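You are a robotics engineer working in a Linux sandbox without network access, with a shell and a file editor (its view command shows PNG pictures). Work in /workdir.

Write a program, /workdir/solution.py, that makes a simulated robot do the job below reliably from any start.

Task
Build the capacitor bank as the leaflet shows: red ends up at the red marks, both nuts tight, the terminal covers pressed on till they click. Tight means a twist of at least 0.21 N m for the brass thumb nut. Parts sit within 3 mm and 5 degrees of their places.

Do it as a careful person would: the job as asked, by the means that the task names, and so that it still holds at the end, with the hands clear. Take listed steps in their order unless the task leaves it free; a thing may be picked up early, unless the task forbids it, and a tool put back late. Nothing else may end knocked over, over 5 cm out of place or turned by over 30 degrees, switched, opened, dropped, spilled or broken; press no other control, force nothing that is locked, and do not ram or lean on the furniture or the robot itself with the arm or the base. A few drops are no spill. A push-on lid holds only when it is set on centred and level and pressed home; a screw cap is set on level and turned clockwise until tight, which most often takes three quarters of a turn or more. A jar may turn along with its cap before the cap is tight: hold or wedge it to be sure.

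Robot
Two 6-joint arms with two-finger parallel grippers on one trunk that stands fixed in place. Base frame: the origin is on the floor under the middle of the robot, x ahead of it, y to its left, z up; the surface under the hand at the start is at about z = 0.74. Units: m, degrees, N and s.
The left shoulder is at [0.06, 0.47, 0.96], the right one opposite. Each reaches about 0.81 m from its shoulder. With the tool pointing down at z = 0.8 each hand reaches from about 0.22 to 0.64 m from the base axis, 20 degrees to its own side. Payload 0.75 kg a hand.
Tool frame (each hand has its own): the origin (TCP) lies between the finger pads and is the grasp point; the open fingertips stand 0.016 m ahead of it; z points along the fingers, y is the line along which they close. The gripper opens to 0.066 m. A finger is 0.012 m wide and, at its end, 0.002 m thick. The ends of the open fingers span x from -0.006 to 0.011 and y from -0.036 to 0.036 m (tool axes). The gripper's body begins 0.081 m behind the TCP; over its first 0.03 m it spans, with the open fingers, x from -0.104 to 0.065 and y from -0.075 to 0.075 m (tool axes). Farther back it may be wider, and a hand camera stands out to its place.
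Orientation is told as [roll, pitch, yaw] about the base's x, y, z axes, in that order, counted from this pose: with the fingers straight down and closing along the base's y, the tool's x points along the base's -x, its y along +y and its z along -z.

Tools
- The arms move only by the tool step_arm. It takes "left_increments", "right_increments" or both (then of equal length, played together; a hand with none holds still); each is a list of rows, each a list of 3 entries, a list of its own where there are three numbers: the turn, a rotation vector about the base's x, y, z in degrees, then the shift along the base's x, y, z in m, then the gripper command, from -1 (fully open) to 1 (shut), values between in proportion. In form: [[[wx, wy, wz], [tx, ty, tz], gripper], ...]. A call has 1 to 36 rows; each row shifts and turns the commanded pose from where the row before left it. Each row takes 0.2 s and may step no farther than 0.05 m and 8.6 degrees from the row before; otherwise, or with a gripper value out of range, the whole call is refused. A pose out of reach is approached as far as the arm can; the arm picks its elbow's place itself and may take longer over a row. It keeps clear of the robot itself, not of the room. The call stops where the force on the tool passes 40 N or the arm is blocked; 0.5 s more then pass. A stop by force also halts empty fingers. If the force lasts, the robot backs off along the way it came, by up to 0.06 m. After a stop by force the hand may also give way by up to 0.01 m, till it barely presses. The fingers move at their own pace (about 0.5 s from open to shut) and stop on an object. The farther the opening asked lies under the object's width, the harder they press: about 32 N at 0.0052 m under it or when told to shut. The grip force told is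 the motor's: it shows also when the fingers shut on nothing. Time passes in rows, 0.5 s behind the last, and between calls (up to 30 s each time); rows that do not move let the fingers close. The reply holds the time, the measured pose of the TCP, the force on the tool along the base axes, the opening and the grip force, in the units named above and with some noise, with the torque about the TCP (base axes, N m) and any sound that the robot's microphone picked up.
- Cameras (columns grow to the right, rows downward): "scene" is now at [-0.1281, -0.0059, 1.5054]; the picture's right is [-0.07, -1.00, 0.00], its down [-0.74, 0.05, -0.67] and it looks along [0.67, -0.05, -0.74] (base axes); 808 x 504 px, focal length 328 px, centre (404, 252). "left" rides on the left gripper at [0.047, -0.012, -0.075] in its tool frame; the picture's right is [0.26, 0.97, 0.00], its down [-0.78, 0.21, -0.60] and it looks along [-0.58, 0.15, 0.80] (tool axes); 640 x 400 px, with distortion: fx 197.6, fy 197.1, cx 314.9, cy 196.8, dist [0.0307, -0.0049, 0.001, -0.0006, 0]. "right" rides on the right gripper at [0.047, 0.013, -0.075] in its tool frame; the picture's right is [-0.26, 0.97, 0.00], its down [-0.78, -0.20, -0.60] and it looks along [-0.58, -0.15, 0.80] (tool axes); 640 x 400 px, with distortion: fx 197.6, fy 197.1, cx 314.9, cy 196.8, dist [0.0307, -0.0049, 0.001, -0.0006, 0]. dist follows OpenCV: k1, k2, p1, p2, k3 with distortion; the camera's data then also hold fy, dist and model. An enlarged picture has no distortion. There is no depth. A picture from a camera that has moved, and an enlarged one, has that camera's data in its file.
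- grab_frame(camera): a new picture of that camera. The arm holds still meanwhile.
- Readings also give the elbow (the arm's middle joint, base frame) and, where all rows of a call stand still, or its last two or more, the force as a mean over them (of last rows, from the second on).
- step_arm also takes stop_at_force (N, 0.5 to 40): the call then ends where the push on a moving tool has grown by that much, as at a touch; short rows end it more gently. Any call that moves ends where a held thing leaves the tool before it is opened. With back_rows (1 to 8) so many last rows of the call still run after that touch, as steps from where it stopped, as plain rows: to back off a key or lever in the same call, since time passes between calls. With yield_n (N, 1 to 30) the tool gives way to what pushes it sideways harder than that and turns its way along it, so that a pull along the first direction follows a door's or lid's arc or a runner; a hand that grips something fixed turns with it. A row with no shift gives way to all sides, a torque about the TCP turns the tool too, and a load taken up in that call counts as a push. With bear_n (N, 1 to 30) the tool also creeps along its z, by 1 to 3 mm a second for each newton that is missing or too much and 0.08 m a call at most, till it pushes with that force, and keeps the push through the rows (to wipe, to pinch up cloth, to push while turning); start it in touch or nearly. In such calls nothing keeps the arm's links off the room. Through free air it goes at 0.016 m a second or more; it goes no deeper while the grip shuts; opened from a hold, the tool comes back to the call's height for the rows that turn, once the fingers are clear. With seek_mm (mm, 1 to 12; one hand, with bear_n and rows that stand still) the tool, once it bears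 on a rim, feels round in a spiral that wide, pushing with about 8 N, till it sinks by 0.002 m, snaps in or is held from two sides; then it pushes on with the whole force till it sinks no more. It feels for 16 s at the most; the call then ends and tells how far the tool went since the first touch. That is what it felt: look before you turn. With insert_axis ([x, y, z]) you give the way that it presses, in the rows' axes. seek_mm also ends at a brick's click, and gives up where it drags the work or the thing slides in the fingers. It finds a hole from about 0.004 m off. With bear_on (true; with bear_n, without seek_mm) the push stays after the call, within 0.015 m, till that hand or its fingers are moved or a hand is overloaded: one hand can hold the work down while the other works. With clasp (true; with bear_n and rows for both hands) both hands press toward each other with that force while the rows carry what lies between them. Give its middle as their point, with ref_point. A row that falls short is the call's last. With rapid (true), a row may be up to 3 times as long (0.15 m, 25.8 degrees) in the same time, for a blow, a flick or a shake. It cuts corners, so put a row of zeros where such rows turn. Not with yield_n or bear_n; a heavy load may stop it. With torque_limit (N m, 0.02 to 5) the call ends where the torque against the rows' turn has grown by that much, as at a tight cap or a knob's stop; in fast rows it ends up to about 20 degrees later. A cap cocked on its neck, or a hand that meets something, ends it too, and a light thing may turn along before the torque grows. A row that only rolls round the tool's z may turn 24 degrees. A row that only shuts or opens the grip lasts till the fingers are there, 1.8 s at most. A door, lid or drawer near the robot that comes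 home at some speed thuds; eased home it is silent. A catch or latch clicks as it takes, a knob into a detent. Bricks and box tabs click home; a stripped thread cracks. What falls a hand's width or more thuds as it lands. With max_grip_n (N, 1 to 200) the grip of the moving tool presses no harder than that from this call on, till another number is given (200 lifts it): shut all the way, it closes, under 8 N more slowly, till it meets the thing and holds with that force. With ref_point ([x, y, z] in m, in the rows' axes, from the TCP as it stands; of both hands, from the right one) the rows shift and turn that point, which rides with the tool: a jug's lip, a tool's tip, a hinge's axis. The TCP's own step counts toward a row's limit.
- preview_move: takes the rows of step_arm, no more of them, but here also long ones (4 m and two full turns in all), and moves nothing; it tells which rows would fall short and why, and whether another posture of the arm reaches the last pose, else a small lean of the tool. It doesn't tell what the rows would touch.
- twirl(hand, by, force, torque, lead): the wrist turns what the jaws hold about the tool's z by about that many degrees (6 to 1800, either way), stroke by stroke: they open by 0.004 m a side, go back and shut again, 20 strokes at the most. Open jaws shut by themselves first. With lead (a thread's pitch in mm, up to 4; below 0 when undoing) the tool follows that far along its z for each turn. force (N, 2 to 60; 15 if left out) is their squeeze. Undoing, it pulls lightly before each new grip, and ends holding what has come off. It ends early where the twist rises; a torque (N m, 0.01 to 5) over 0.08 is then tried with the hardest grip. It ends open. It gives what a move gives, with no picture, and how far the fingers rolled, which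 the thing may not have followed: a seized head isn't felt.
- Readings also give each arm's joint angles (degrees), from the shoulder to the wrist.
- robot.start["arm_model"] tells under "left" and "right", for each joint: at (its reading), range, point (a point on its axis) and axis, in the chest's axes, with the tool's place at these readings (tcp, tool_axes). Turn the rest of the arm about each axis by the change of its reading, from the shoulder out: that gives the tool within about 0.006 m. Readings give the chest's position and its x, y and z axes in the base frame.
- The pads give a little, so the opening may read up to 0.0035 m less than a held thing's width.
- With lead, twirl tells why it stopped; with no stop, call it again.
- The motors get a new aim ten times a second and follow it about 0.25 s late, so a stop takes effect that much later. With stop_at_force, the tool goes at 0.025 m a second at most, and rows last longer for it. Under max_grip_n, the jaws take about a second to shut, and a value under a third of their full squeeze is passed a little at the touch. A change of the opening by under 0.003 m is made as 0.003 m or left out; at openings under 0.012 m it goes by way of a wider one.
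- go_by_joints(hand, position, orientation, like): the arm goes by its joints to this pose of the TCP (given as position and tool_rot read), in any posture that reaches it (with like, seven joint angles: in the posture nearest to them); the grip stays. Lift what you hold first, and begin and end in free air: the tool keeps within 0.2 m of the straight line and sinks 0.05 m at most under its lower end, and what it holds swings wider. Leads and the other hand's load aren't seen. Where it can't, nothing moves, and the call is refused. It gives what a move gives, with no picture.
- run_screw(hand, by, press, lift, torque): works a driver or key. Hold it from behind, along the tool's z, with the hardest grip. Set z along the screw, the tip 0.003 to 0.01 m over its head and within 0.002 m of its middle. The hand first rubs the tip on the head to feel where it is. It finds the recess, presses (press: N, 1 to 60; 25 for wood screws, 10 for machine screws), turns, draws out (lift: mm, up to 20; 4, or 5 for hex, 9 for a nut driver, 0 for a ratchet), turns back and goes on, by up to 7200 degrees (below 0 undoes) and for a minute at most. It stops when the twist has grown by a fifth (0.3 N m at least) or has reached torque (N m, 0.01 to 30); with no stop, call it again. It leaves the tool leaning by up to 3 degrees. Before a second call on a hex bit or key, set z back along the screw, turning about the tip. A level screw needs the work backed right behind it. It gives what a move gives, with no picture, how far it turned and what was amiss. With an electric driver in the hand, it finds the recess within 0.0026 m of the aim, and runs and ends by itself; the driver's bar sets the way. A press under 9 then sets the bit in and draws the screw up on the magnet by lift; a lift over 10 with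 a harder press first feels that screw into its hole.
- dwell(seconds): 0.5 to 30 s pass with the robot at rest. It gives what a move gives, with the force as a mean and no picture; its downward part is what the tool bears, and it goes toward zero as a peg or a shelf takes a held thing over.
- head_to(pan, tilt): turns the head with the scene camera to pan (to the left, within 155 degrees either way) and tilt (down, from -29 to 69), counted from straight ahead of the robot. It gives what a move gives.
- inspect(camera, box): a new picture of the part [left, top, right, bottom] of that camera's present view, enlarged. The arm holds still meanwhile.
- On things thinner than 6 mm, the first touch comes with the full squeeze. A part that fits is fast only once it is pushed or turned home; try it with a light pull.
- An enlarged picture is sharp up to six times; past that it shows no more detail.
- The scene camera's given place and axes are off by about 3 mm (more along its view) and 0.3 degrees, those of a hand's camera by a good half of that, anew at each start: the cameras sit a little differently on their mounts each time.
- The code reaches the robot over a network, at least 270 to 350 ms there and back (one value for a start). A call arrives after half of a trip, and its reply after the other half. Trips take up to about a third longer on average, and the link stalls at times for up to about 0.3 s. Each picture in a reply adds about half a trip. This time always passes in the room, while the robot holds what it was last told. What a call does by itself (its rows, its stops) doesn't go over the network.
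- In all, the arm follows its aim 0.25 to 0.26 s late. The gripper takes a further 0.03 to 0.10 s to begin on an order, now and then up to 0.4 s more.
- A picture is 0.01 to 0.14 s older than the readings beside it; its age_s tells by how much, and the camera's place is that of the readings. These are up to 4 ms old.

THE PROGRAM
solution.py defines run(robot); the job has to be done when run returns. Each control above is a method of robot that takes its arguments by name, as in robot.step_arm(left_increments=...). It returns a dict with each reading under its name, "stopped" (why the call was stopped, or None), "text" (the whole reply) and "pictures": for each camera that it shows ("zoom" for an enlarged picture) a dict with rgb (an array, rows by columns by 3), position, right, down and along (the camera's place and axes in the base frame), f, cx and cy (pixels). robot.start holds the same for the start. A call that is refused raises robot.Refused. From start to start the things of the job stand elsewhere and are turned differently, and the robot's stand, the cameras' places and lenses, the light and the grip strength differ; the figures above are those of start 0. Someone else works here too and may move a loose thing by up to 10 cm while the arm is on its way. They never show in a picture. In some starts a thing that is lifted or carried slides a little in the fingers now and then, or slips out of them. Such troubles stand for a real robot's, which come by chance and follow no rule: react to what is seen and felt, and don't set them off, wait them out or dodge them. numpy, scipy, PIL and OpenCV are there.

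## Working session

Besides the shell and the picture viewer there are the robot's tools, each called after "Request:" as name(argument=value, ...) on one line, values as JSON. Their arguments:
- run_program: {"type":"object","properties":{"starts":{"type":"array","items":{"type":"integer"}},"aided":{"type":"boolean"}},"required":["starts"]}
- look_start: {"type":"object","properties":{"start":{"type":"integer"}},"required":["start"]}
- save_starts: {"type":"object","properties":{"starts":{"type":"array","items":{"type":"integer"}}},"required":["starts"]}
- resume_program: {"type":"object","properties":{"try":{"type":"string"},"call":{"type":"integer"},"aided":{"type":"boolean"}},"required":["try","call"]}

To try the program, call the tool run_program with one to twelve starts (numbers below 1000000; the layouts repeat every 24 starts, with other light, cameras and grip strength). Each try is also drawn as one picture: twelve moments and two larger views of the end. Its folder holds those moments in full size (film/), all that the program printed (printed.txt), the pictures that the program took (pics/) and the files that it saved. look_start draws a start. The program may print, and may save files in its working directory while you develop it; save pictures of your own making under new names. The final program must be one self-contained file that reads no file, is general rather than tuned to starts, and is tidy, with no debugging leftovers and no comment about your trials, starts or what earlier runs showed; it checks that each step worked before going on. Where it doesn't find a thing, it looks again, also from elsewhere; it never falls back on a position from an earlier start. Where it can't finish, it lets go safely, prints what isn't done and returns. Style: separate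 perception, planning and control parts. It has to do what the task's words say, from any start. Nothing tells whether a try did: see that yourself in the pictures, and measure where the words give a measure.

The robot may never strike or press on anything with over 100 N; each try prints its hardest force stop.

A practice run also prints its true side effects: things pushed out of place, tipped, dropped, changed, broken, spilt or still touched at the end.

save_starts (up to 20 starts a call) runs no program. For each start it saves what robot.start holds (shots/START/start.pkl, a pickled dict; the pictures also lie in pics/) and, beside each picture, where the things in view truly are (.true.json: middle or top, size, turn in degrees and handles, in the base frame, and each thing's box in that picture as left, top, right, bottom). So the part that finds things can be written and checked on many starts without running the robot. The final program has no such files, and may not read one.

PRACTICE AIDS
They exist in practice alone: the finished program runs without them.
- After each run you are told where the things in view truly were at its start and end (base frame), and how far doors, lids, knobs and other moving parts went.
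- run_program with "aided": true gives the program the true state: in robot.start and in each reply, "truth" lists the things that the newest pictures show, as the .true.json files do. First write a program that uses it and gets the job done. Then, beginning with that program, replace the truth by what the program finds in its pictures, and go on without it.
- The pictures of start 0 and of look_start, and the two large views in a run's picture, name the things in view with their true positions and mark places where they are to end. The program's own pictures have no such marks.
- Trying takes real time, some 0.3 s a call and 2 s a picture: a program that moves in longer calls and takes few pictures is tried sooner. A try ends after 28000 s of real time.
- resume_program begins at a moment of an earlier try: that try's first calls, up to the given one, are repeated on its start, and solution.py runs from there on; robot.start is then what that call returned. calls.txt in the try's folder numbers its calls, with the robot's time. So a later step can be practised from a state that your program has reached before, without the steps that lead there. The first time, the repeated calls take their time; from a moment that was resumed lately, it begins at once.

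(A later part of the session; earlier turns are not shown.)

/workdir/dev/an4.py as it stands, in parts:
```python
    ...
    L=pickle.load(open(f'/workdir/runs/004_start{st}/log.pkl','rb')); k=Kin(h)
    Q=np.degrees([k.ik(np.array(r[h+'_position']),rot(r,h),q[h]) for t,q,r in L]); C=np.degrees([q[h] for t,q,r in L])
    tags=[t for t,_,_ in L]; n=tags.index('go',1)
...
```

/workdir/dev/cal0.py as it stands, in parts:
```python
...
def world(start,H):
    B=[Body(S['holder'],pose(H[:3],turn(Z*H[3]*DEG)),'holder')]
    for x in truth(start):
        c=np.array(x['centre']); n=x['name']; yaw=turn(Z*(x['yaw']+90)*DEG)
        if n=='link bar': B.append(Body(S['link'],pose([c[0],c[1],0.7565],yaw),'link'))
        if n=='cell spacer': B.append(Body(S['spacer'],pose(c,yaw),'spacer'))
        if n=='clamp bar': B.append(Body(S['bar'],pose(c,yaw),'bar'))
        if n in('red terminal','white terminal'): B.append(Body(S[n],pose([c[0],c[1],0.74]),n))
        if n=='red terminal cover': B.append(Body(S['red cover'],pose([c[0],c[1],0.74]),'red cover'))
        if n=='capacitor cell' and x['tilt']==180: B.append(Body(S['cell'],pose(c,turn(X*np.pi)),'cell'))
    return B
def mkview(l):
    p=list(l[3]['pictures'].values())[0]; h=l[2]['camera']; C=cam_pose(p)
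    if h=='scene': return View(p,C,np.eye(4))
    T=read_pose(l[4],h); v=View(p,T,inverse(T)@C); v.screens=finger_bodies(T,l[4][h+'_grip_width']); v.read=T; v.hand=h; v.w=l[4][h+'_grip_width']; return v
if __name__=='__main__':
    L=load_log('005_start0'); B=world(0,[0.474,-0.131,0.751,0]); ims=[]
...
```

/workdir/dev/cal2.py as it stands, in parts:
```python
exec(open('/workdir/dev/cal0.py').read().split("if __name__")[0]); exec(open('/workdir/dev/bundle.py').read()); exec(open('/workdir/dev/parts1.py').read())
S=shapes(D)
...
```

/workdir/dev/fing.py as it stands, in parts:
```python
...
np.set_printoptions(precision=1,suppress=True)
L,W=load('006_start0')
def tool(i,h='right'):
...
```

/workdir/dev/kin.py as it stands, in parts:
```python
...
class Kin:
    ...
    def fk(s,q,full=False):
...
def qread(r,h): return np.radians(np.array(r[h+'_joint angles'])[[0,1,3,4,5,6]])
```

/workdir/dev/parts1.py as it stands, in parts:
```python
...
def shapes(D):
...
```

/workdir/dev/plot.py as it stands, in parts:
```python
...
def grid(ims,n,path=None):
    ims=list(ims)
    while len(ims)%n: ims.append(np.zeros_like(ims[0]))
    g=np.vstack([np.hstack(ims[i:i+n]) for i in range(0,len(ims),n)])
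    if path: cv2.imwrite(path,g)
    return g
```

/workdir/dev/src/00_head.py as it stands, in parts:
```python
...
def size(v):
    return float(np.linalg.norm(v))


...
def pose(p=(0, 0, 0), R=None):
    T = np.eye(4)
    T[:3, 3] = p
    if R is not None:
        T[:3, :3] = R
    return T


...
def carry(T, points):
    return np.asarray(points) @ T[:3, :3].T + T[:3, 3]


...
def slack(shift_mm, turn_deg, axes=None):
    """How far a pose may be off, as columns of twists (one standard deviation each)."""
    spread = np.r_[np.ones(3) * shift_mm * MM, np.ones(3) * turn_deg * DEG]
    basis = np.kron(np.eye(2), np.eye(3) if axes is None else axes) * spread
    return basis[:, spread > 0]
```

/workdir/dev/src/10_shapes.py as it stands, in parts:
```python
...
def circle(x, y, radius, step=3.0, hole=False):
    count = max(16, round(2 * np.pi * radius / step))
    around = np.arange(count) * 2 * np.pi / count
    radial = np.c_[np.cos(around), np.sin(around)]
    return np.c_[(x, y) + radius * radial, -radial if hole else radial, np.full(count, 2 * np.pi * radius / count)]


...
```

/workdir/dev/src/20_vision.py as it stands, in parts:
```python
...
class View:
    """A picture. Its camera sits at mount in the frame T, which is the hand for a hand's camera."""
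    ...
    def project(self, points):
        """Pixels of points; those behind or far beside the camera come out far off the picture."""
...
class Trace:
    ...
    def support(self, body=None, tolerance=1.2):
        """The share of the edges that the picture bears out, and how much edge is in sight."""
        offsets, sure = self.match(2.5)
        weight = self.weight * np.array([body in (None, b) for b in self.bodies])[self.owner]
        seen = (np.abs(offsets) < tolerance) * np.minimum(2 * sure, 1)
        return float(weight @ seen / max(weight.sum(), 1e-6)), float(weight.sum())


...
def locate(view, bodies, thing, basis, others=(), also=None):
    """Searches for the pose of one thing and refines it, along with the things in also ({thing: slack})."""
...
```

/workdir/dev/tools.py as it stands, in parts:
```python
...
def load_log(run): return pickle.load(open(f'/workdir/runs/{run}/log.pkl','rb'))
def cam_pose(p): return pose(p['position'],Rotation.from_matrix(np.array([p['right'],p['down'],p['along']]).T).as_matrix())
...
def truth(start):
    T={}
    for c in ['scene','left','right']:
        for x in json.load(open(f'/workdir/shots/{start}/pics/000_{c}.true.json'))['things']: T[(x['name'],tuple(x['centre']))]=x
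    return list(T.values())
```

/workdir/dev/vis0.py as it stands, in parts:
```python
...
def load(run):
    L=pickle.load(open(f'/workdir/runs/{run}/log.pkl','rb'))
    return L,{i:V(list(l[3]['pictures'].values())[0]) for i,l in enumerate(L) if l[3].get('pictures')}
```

View /workdir/dev/a.png

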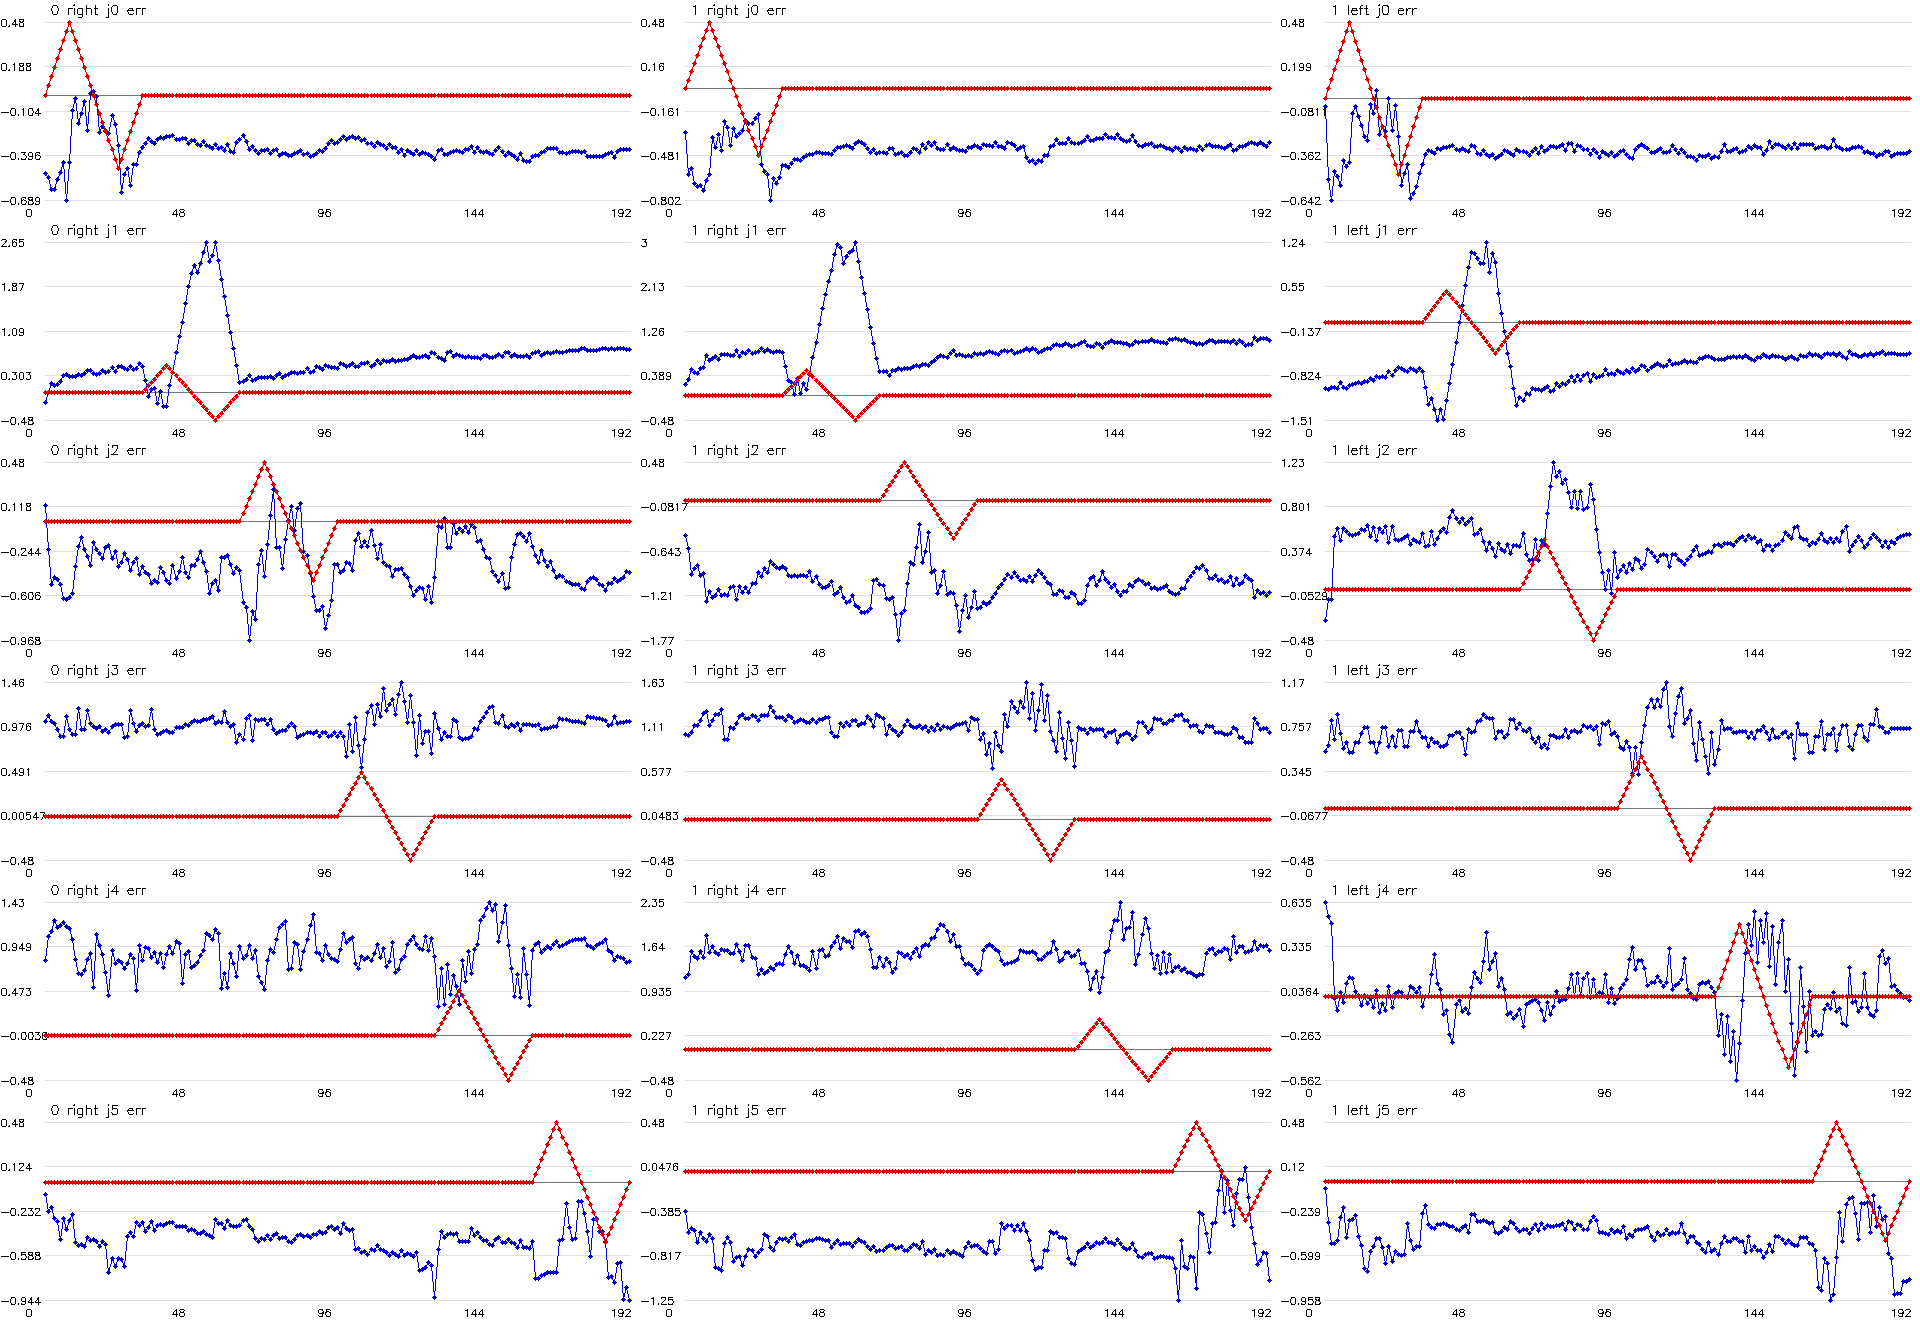

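```bash
cd /workdir/dev; cat > fing2.py <<'E'
exec(open('/workdir/dev/cal0.py').read().split("if __name__")[0]); exec(open('/workdir/dev/kin.py').read())
L=load_log('006_start0'); ims=[]
F=[l for l in L if l[1]=='finger' and l[2]['camera']=='right']
for l in [F[0],F[1],F[6],F[7],F[14],F[15]]:
    v=mkview(l); im=(255*np.clip(v.rgb[:,:,::-1]*1.5,0,1)**0.55).astype(np.uint8).copy()
    im=cv2.resize(im,None,fx=1.4,fy=1.4,interpolation=cv2.INTER_CUBIC)
    for b in v.screens:
        for s in b.shape.solids:
            for i,p in enumerate(v.project(carry(b.T,s.corners))):
                if np.abs(p).max()<3000: cv2.circle(im,tuple(np.round((p+0.5)*1.4).astype(int)),3,(0,255,0),-1)
    cv2.putText(im,str(v.w),(5,20),0,0.6,(0,0,255)); ims.append(im[:530])
grid(ims,2,'a.png')
for st in range(20):
    s=pickle.load(open(f'/workdir/shots/{st}/start.pkl','rb'))
    e=[(Kin(h).fk(qread(s,h))[0]-s[h+'_position'])*1e3 for h in('left','right')]
    print(st,s['chest position'],np.round(e,1).tolist(),sorted([tuple(x['centre'][:2]) for x in truth(st) if x['name']=='capacitor cell' and x['tilt'] in(0,180)]))
E
python3 fing2.py
```

```text
0 [0.0002, -0.0, 0.9599] [[-0.2, 0.2, 0.0], [0.1, -0.3, 0.2]] [(0.395, 0.152), (0.471, 0.228), (0.547, 0.228)]
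1 [-0.0001, 0.0001, 0.9599] [[-0.3, -0.2, -0.3], [-0.4, 0.1, 0.0]] [(0.395, 0.152), (0.471, 0.228), (0.547, 0.228)]
2 [0.0001, -0.0, 0.96] [[-0.6, -0.2, -0.7], [-0.1, 0.1, -0.1]] [(0.419, 0.171), (0.498, 0.245), (0.574, 0.242)]
3 [0.0, 0.0001, 0.9599] [[0.0, -0.2, -0.1], [-0.1, -0.0, -0.3]] [(0.393, 0.157), (0.468, 0.235), (0.544, 0.236)]
4 [0.0001, -0.0001, 0.9601] [[-0.2, -0.1, 0.3], [-0.1, -0.2, -0.1]] [(0.333, 0.203), (0.41, 0.279), (0.486, 0.278)]
5 [-0.0002, 0.0001, 0.9601] [[0.3, -0.1, -0.6], [-0.0, 0.2, -0.6]] [(0.333, 0.172), (0.413, 0.243), (0.489, 0.238)]
6 [-0.0, 0.0002, 0.9599] [[0.3, 0.4, -0.5], [-0.1, -0.6, -0.1]] [(0.345, 0.202), (0.421, 0.202), (0.421, 0.278), (0.497, 0.278)]
7 [-0.0, -0.0001, 0.96] [[-0.4, -0.3, -0.4], [0.1, 0.1, -0.1]] [(0.427, 0.165), (0.507, 0.237), (0.582, 0.234)]
8 [0.0, -0.0002, 0.96] [[0.1, -0.3, -0.3], [-0.4, 0.3, -0.3]] [(0.395, 0.152), (0.471, 0.228), (0.547, 0.228)]
9 [-0.0001, -0.0002, 0.9602] [[-0.1, -0.3, -0.7], [0.5, -0.4, -0.2]] [(0.416, 0.166), (0.49, 0.244), (0.565, 0.246)]
10 [0.0001, 0.0, 0.96] [[-0.0, -0.1, 0.3], [-0.1, 0.4, 0.4]] [(0.395, 0.152), (0.471, 0.228), (0.547, 0.228)]
11 [0.0, -0.0, 0.9599] [[-0.2, -0.3, 0.6], [0.0, 0.1, -0.0]] [(0.395, 0.102), (0.471, 0.178), (0.547, 0.178)]
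12 [0.0002, -0.0001, 0.9601] [[0.1, 0.6, -0.3], [0.3, 0.1, -0.3]] [(0.399, 0.147), (0.467, 0.231), (0.543, 0.239)]
13 [0.0001, 0.0, 0.96] [[0.1, 0.2, 0.4], [-0.1, 0.2, 0.0]] [(0.327, 0.167), (0.336, 0.242), (0.412, 0.233), (0.487, 0.224)]
14 [0.0001, 0.0, 0.9599] [[-0.1, -0.3, -0.1], [-0.3, -0.3, -0.2]] [(0.4, 0.168), (0.481, 0.239), (0.557, 0.234)]
15 [0.0001, -0.0001, 0.9602] [[0.2, 0.0, -0.3], [-0.1, 0.3, -0.1]] [(0.362, 0.203), (0.442, 0.274), (0.518, 0.27)]
16 [-0.0001, 0.0001, 0.9599] [[0.1, -0.2, 0.2], [0.1, -0.1, 0.3]] [(0.4, 0.159), (0.477, 0.234), (0.553, 0.232)]
17 [-0.0001, -0.0001, 0.9599] [[0.3, -0.2, -0.1], [-0.2, 0.2, -0.7]] [(0.395, 0.152), (0.471, 0.228), (0.547, 0.152), (0.547, 0.228)]
18 [-0.0002, 0.0, 0.9599] [[-0.1, 0.1, 0.0], [-0.2, -0.3, 0.3]] [(0.395, 0.152), (0.471, 0.228), (0.547, 0.228)]
19 [0.0, -0.0, 0.96] [[-0.4, 0.2, 0.1], [-0.1, -0.2, -0.0]] [(0.344, 0.152), (0.428, 0.22), (0.503, 0.212)]
```

View /workdir/dev/a.png

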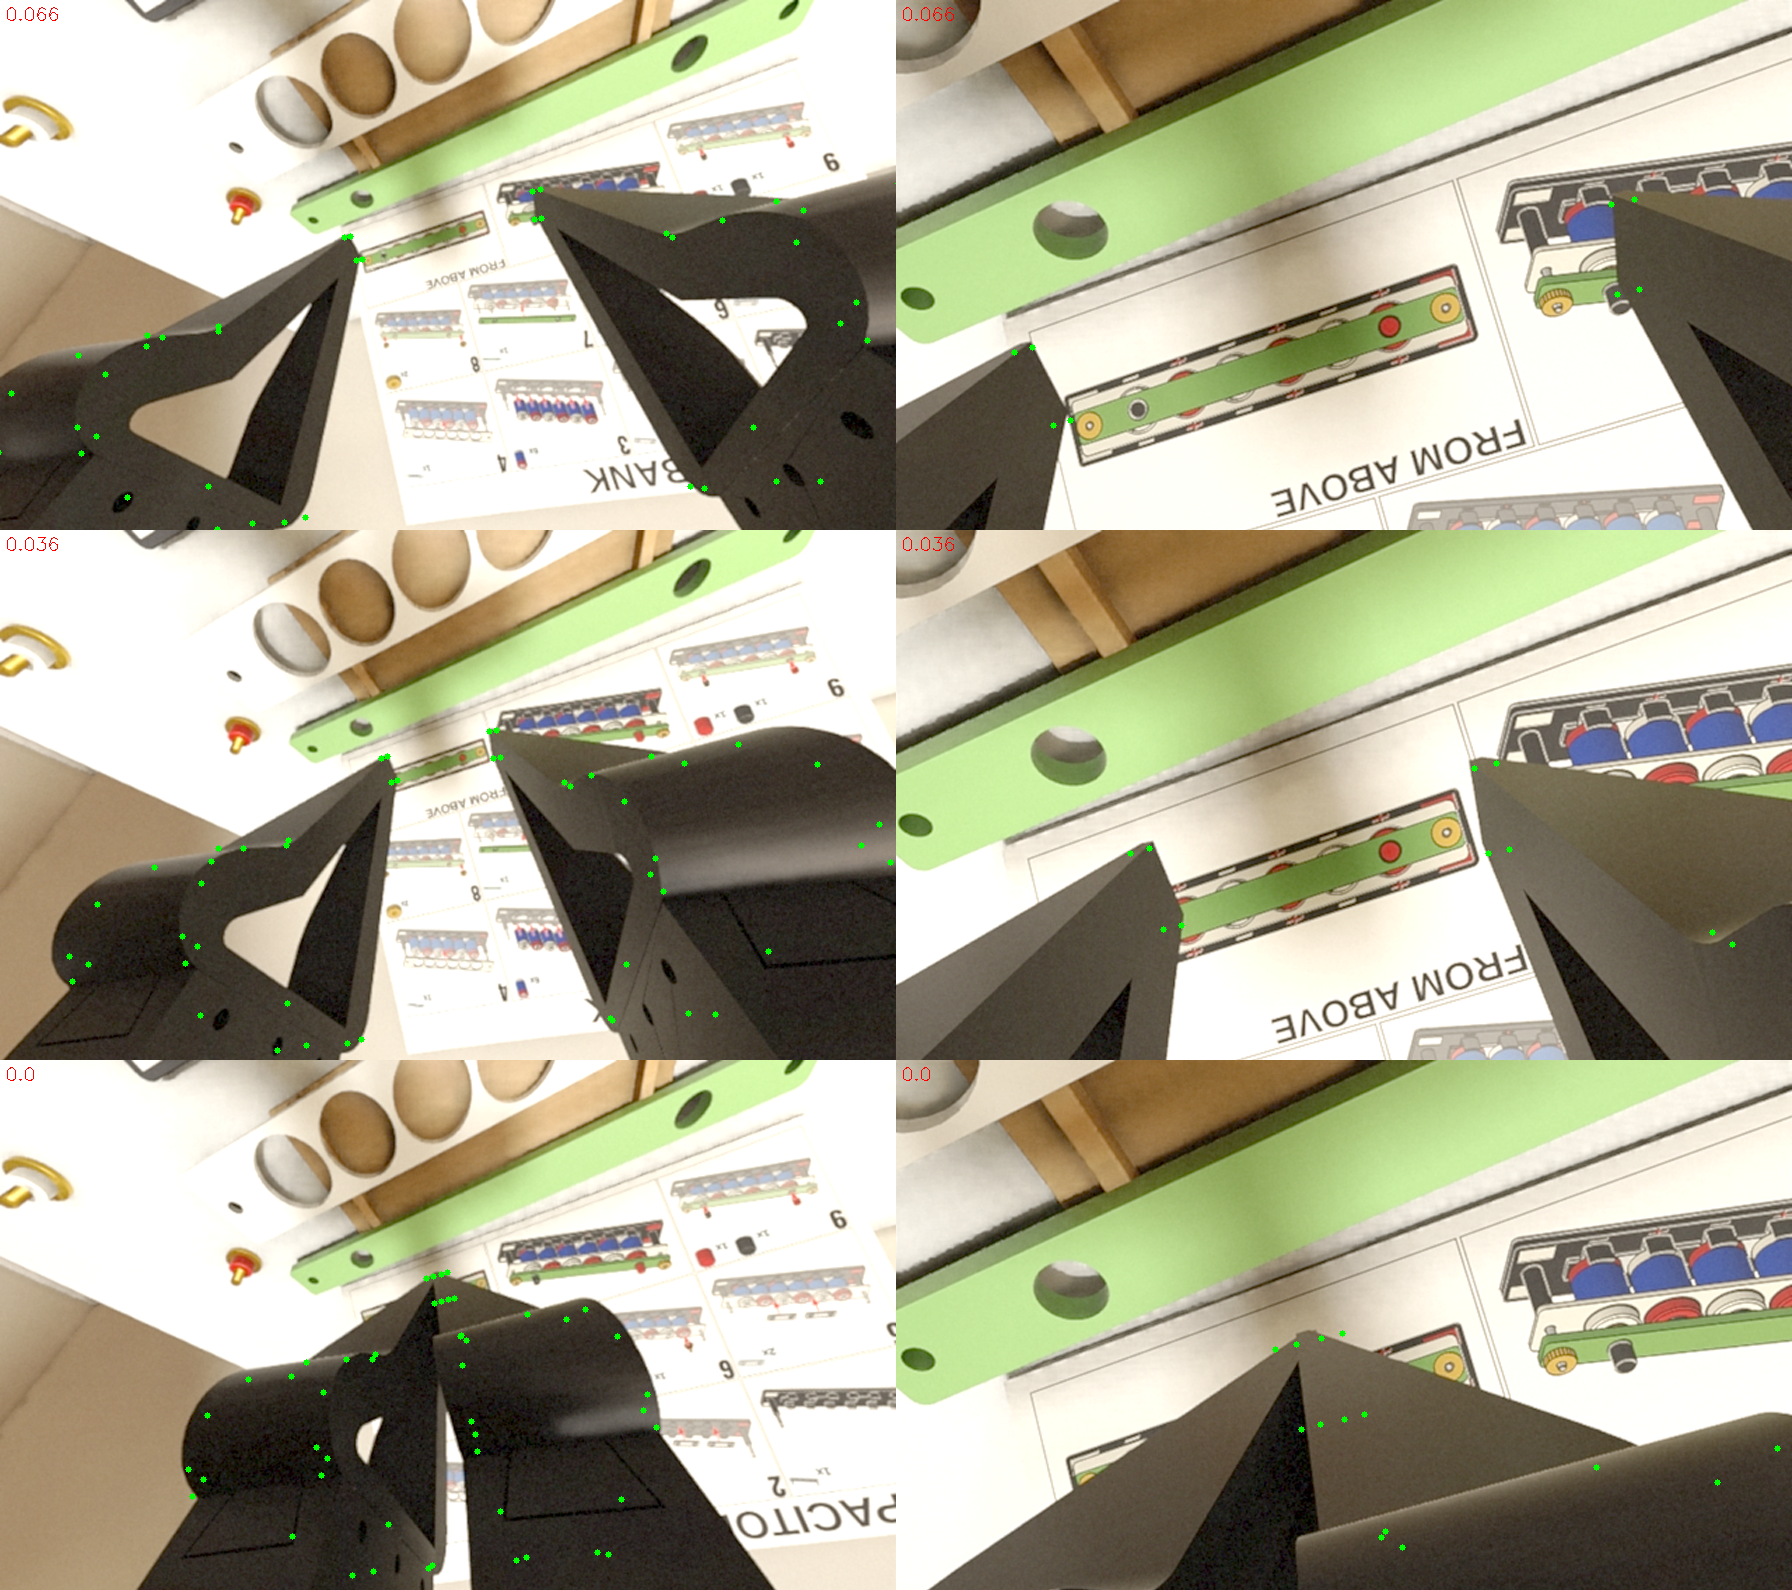

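```bash
cd /workdir/dev; cat > hold.py <<'E'
exec(open('/workdir/dev/cal0.py').read().split("if __name__")[0]); exec(open('/workdir/dev/parts1.py').read())
S=shapes(D)
for st in range(20):
    s=pickle.load(open(f'/workdir/shots/{st}/start.pkl','rb')); p=s['pictures']['scene']
    v=View(p,cam_pose(p),np.eye(4)); B=world(st,[0.47,-0.13,0.7543,0]); H=B[0]
    tr,_=locate(v,B[1:],v,slack(4,0.4)); s0=tr.support()[0]; best=None
    for dx in (-0.04,-0.02,0,0.02,0.04):
        for dy in (-0.05,-0.025,0,0.025,0.05):
            H.T=pose([0.47+dx,-0.13+dy,0.754]); tr,_=locate(v,[H],H,slack(np.array([10,10,0]),np.array([0,0,3])),B)
            if best is None or tr.support()[0]>best[0]: best=(tr.support()[0],H.T)
    H.T=best[1]; post=carry(H.T,[0,0.184,0]); bar=[b for b in B if b.kind=='bar']; sp=[b for b in B if b.kind=='spacer']
    print(st,'%.2f %.2f'%(s0,best[0]),H.p*1e3,'%.1f'%np.degrees(np.arctan2(H.T[1,0],H.T[0,0])),'left post %.3f'%size(post[:2]-[0.06,0.47]),[np.round(b.p[:2],3).tolist() for b in sp+bar])
E
python3 hold.py
```

```text
0 0.78 0.89 [ 471.54 -130.16  754.  ] 0.1 left post 0.585 [[0.564, -0.163], [0.641, -0.159]]
1 0.71 0.89 [ 471.27 -130.16  754.  ] 0.2 left post 0.585 [[0.565, -0.13], [0.642, -0.134]]
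2 0.82 0.94 [ 470.99 -129.73  754.  ] 0.0 left post 0.585 [[0.566, -0.11], [0.642, -0.107]]
3 0.82 0.90 [ 470.08 -130.29  754.  ] -0.1 left post 0.585 [[0.565, -0.148], [0.642, -0.148]]
4 0.80 0.93 [421.27 -80.01 754.  ] 0.2 left post 0.514 [[0.509, -0.086], [0.586, -0.088]]
5 0.77 0.90 [ 421.19 -130.32  754.  ] 0.0 left post 0.551 [[0.52, -0.13], [0.597, -0.13]]
6 0.80 0.89 [421.47 -79.81 754.  ] 0.3 left post 0.514 [[0.507, -0.072], [0.584, -0.073]]
7 0.80 0.90 [ 470.84 -129.94  754.  ] 0.1 left post 0.584 [[0.57, -0.13], [0.647, -0.13]]
8 0.81 0.91 [ 471.04 -129.85  754.  ] 0.1 left post 0.584 [[0.566, -0.118], [0.643, -0.117]]
9 0.78 0.89 [ 470.88 -130.04  754.  ] 0.1 left post 0.585 [[0.57, -0.13], [0.647, -0.13]]
10 0.83 0.93 [ 471.37 -129.89  754.  ] 0.1 left post 0.585 [[0.564, -0.153], [0.641, -0.153]]
11 0.69 0.89 [ 471.4  -179.97  754.  ] 0.1 left post 0.621 [[0.563, -0.172], [0.64, -0.169]]
12 0.80 0.94 [ 471.53 -130.13  754.  ] -0.0 left post 0.585 [[0.562, -0.144], [0.639, -0.141]]
13 0.83 0.90 [ 421.03 -129.78  754.  ] 0.1 left post 0.550 [[0.505, -0.137], [0.582, -0.137]]
14 0.80 0.90 [ 471.03 -129.75  754.  ] -0.1 left post 0.585 [[0.56, -0.148], [0.637, -0.149]]
15 0.78 0.89 [421.33 -79.98 754.  ] 0.2 left post 0.514 [[0.508, -0.122], [0.585, -0.121]]
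16 0.84 0.92 [ 470.51 -129.78  754.  ] -0.1 left post 0.585 [[0.568, -0.145], [0.645, -0.145]]
17 0.80 0.95 [ 470.88 -129.82  754.  ] -0.1 left post 0.585 [[0.569, -0.143], [0.646, -0.143]]
18 0.77 0.88 [ 470.53 -130.17  754.  ] -0.0 left post 0.585 [[0.567, -0.123], [0.644, -0.124]]
19 0.79 0.91 [ 471.02 -130.42  754.  ] 0.1 left post 0.585 [[0.569, -0.135], [0.646, -0.135]]
```

```bash
cd /workdir/dev; df -h /workdir | tail -1; cat > leaf.py <<'E'
exec(open('/workdir/dev/cal0.py').read().split("if __name__")[0]); exec(open('/workdir/dev/parts1.py').read())
ims=[]
for st in (0,2,4,5,11,13):
    s=pickle.load(open(f'/workdir/shots/{st}/start.pkl','rb')); p=s['pictures']['scene']
    v=View(p,cam_pose(p),np.eye(4)); c=v.project(np.array([0.6,-0.12,0.8])); k=5*328/p['f']
    im=cv2.warpAffine(p['rgb'][:,:,::-1],np.array([[k,0,450-c[0]*k],[0,k,400-c[1]*k]]),(900,640),flags=cv2.INTER_CUBIC); ims.append(im)
grid(ims,2,'a.png')
E
python3 leaf.py
```

```text
/dev/vda        252G  2.3G   79G   3% /
```

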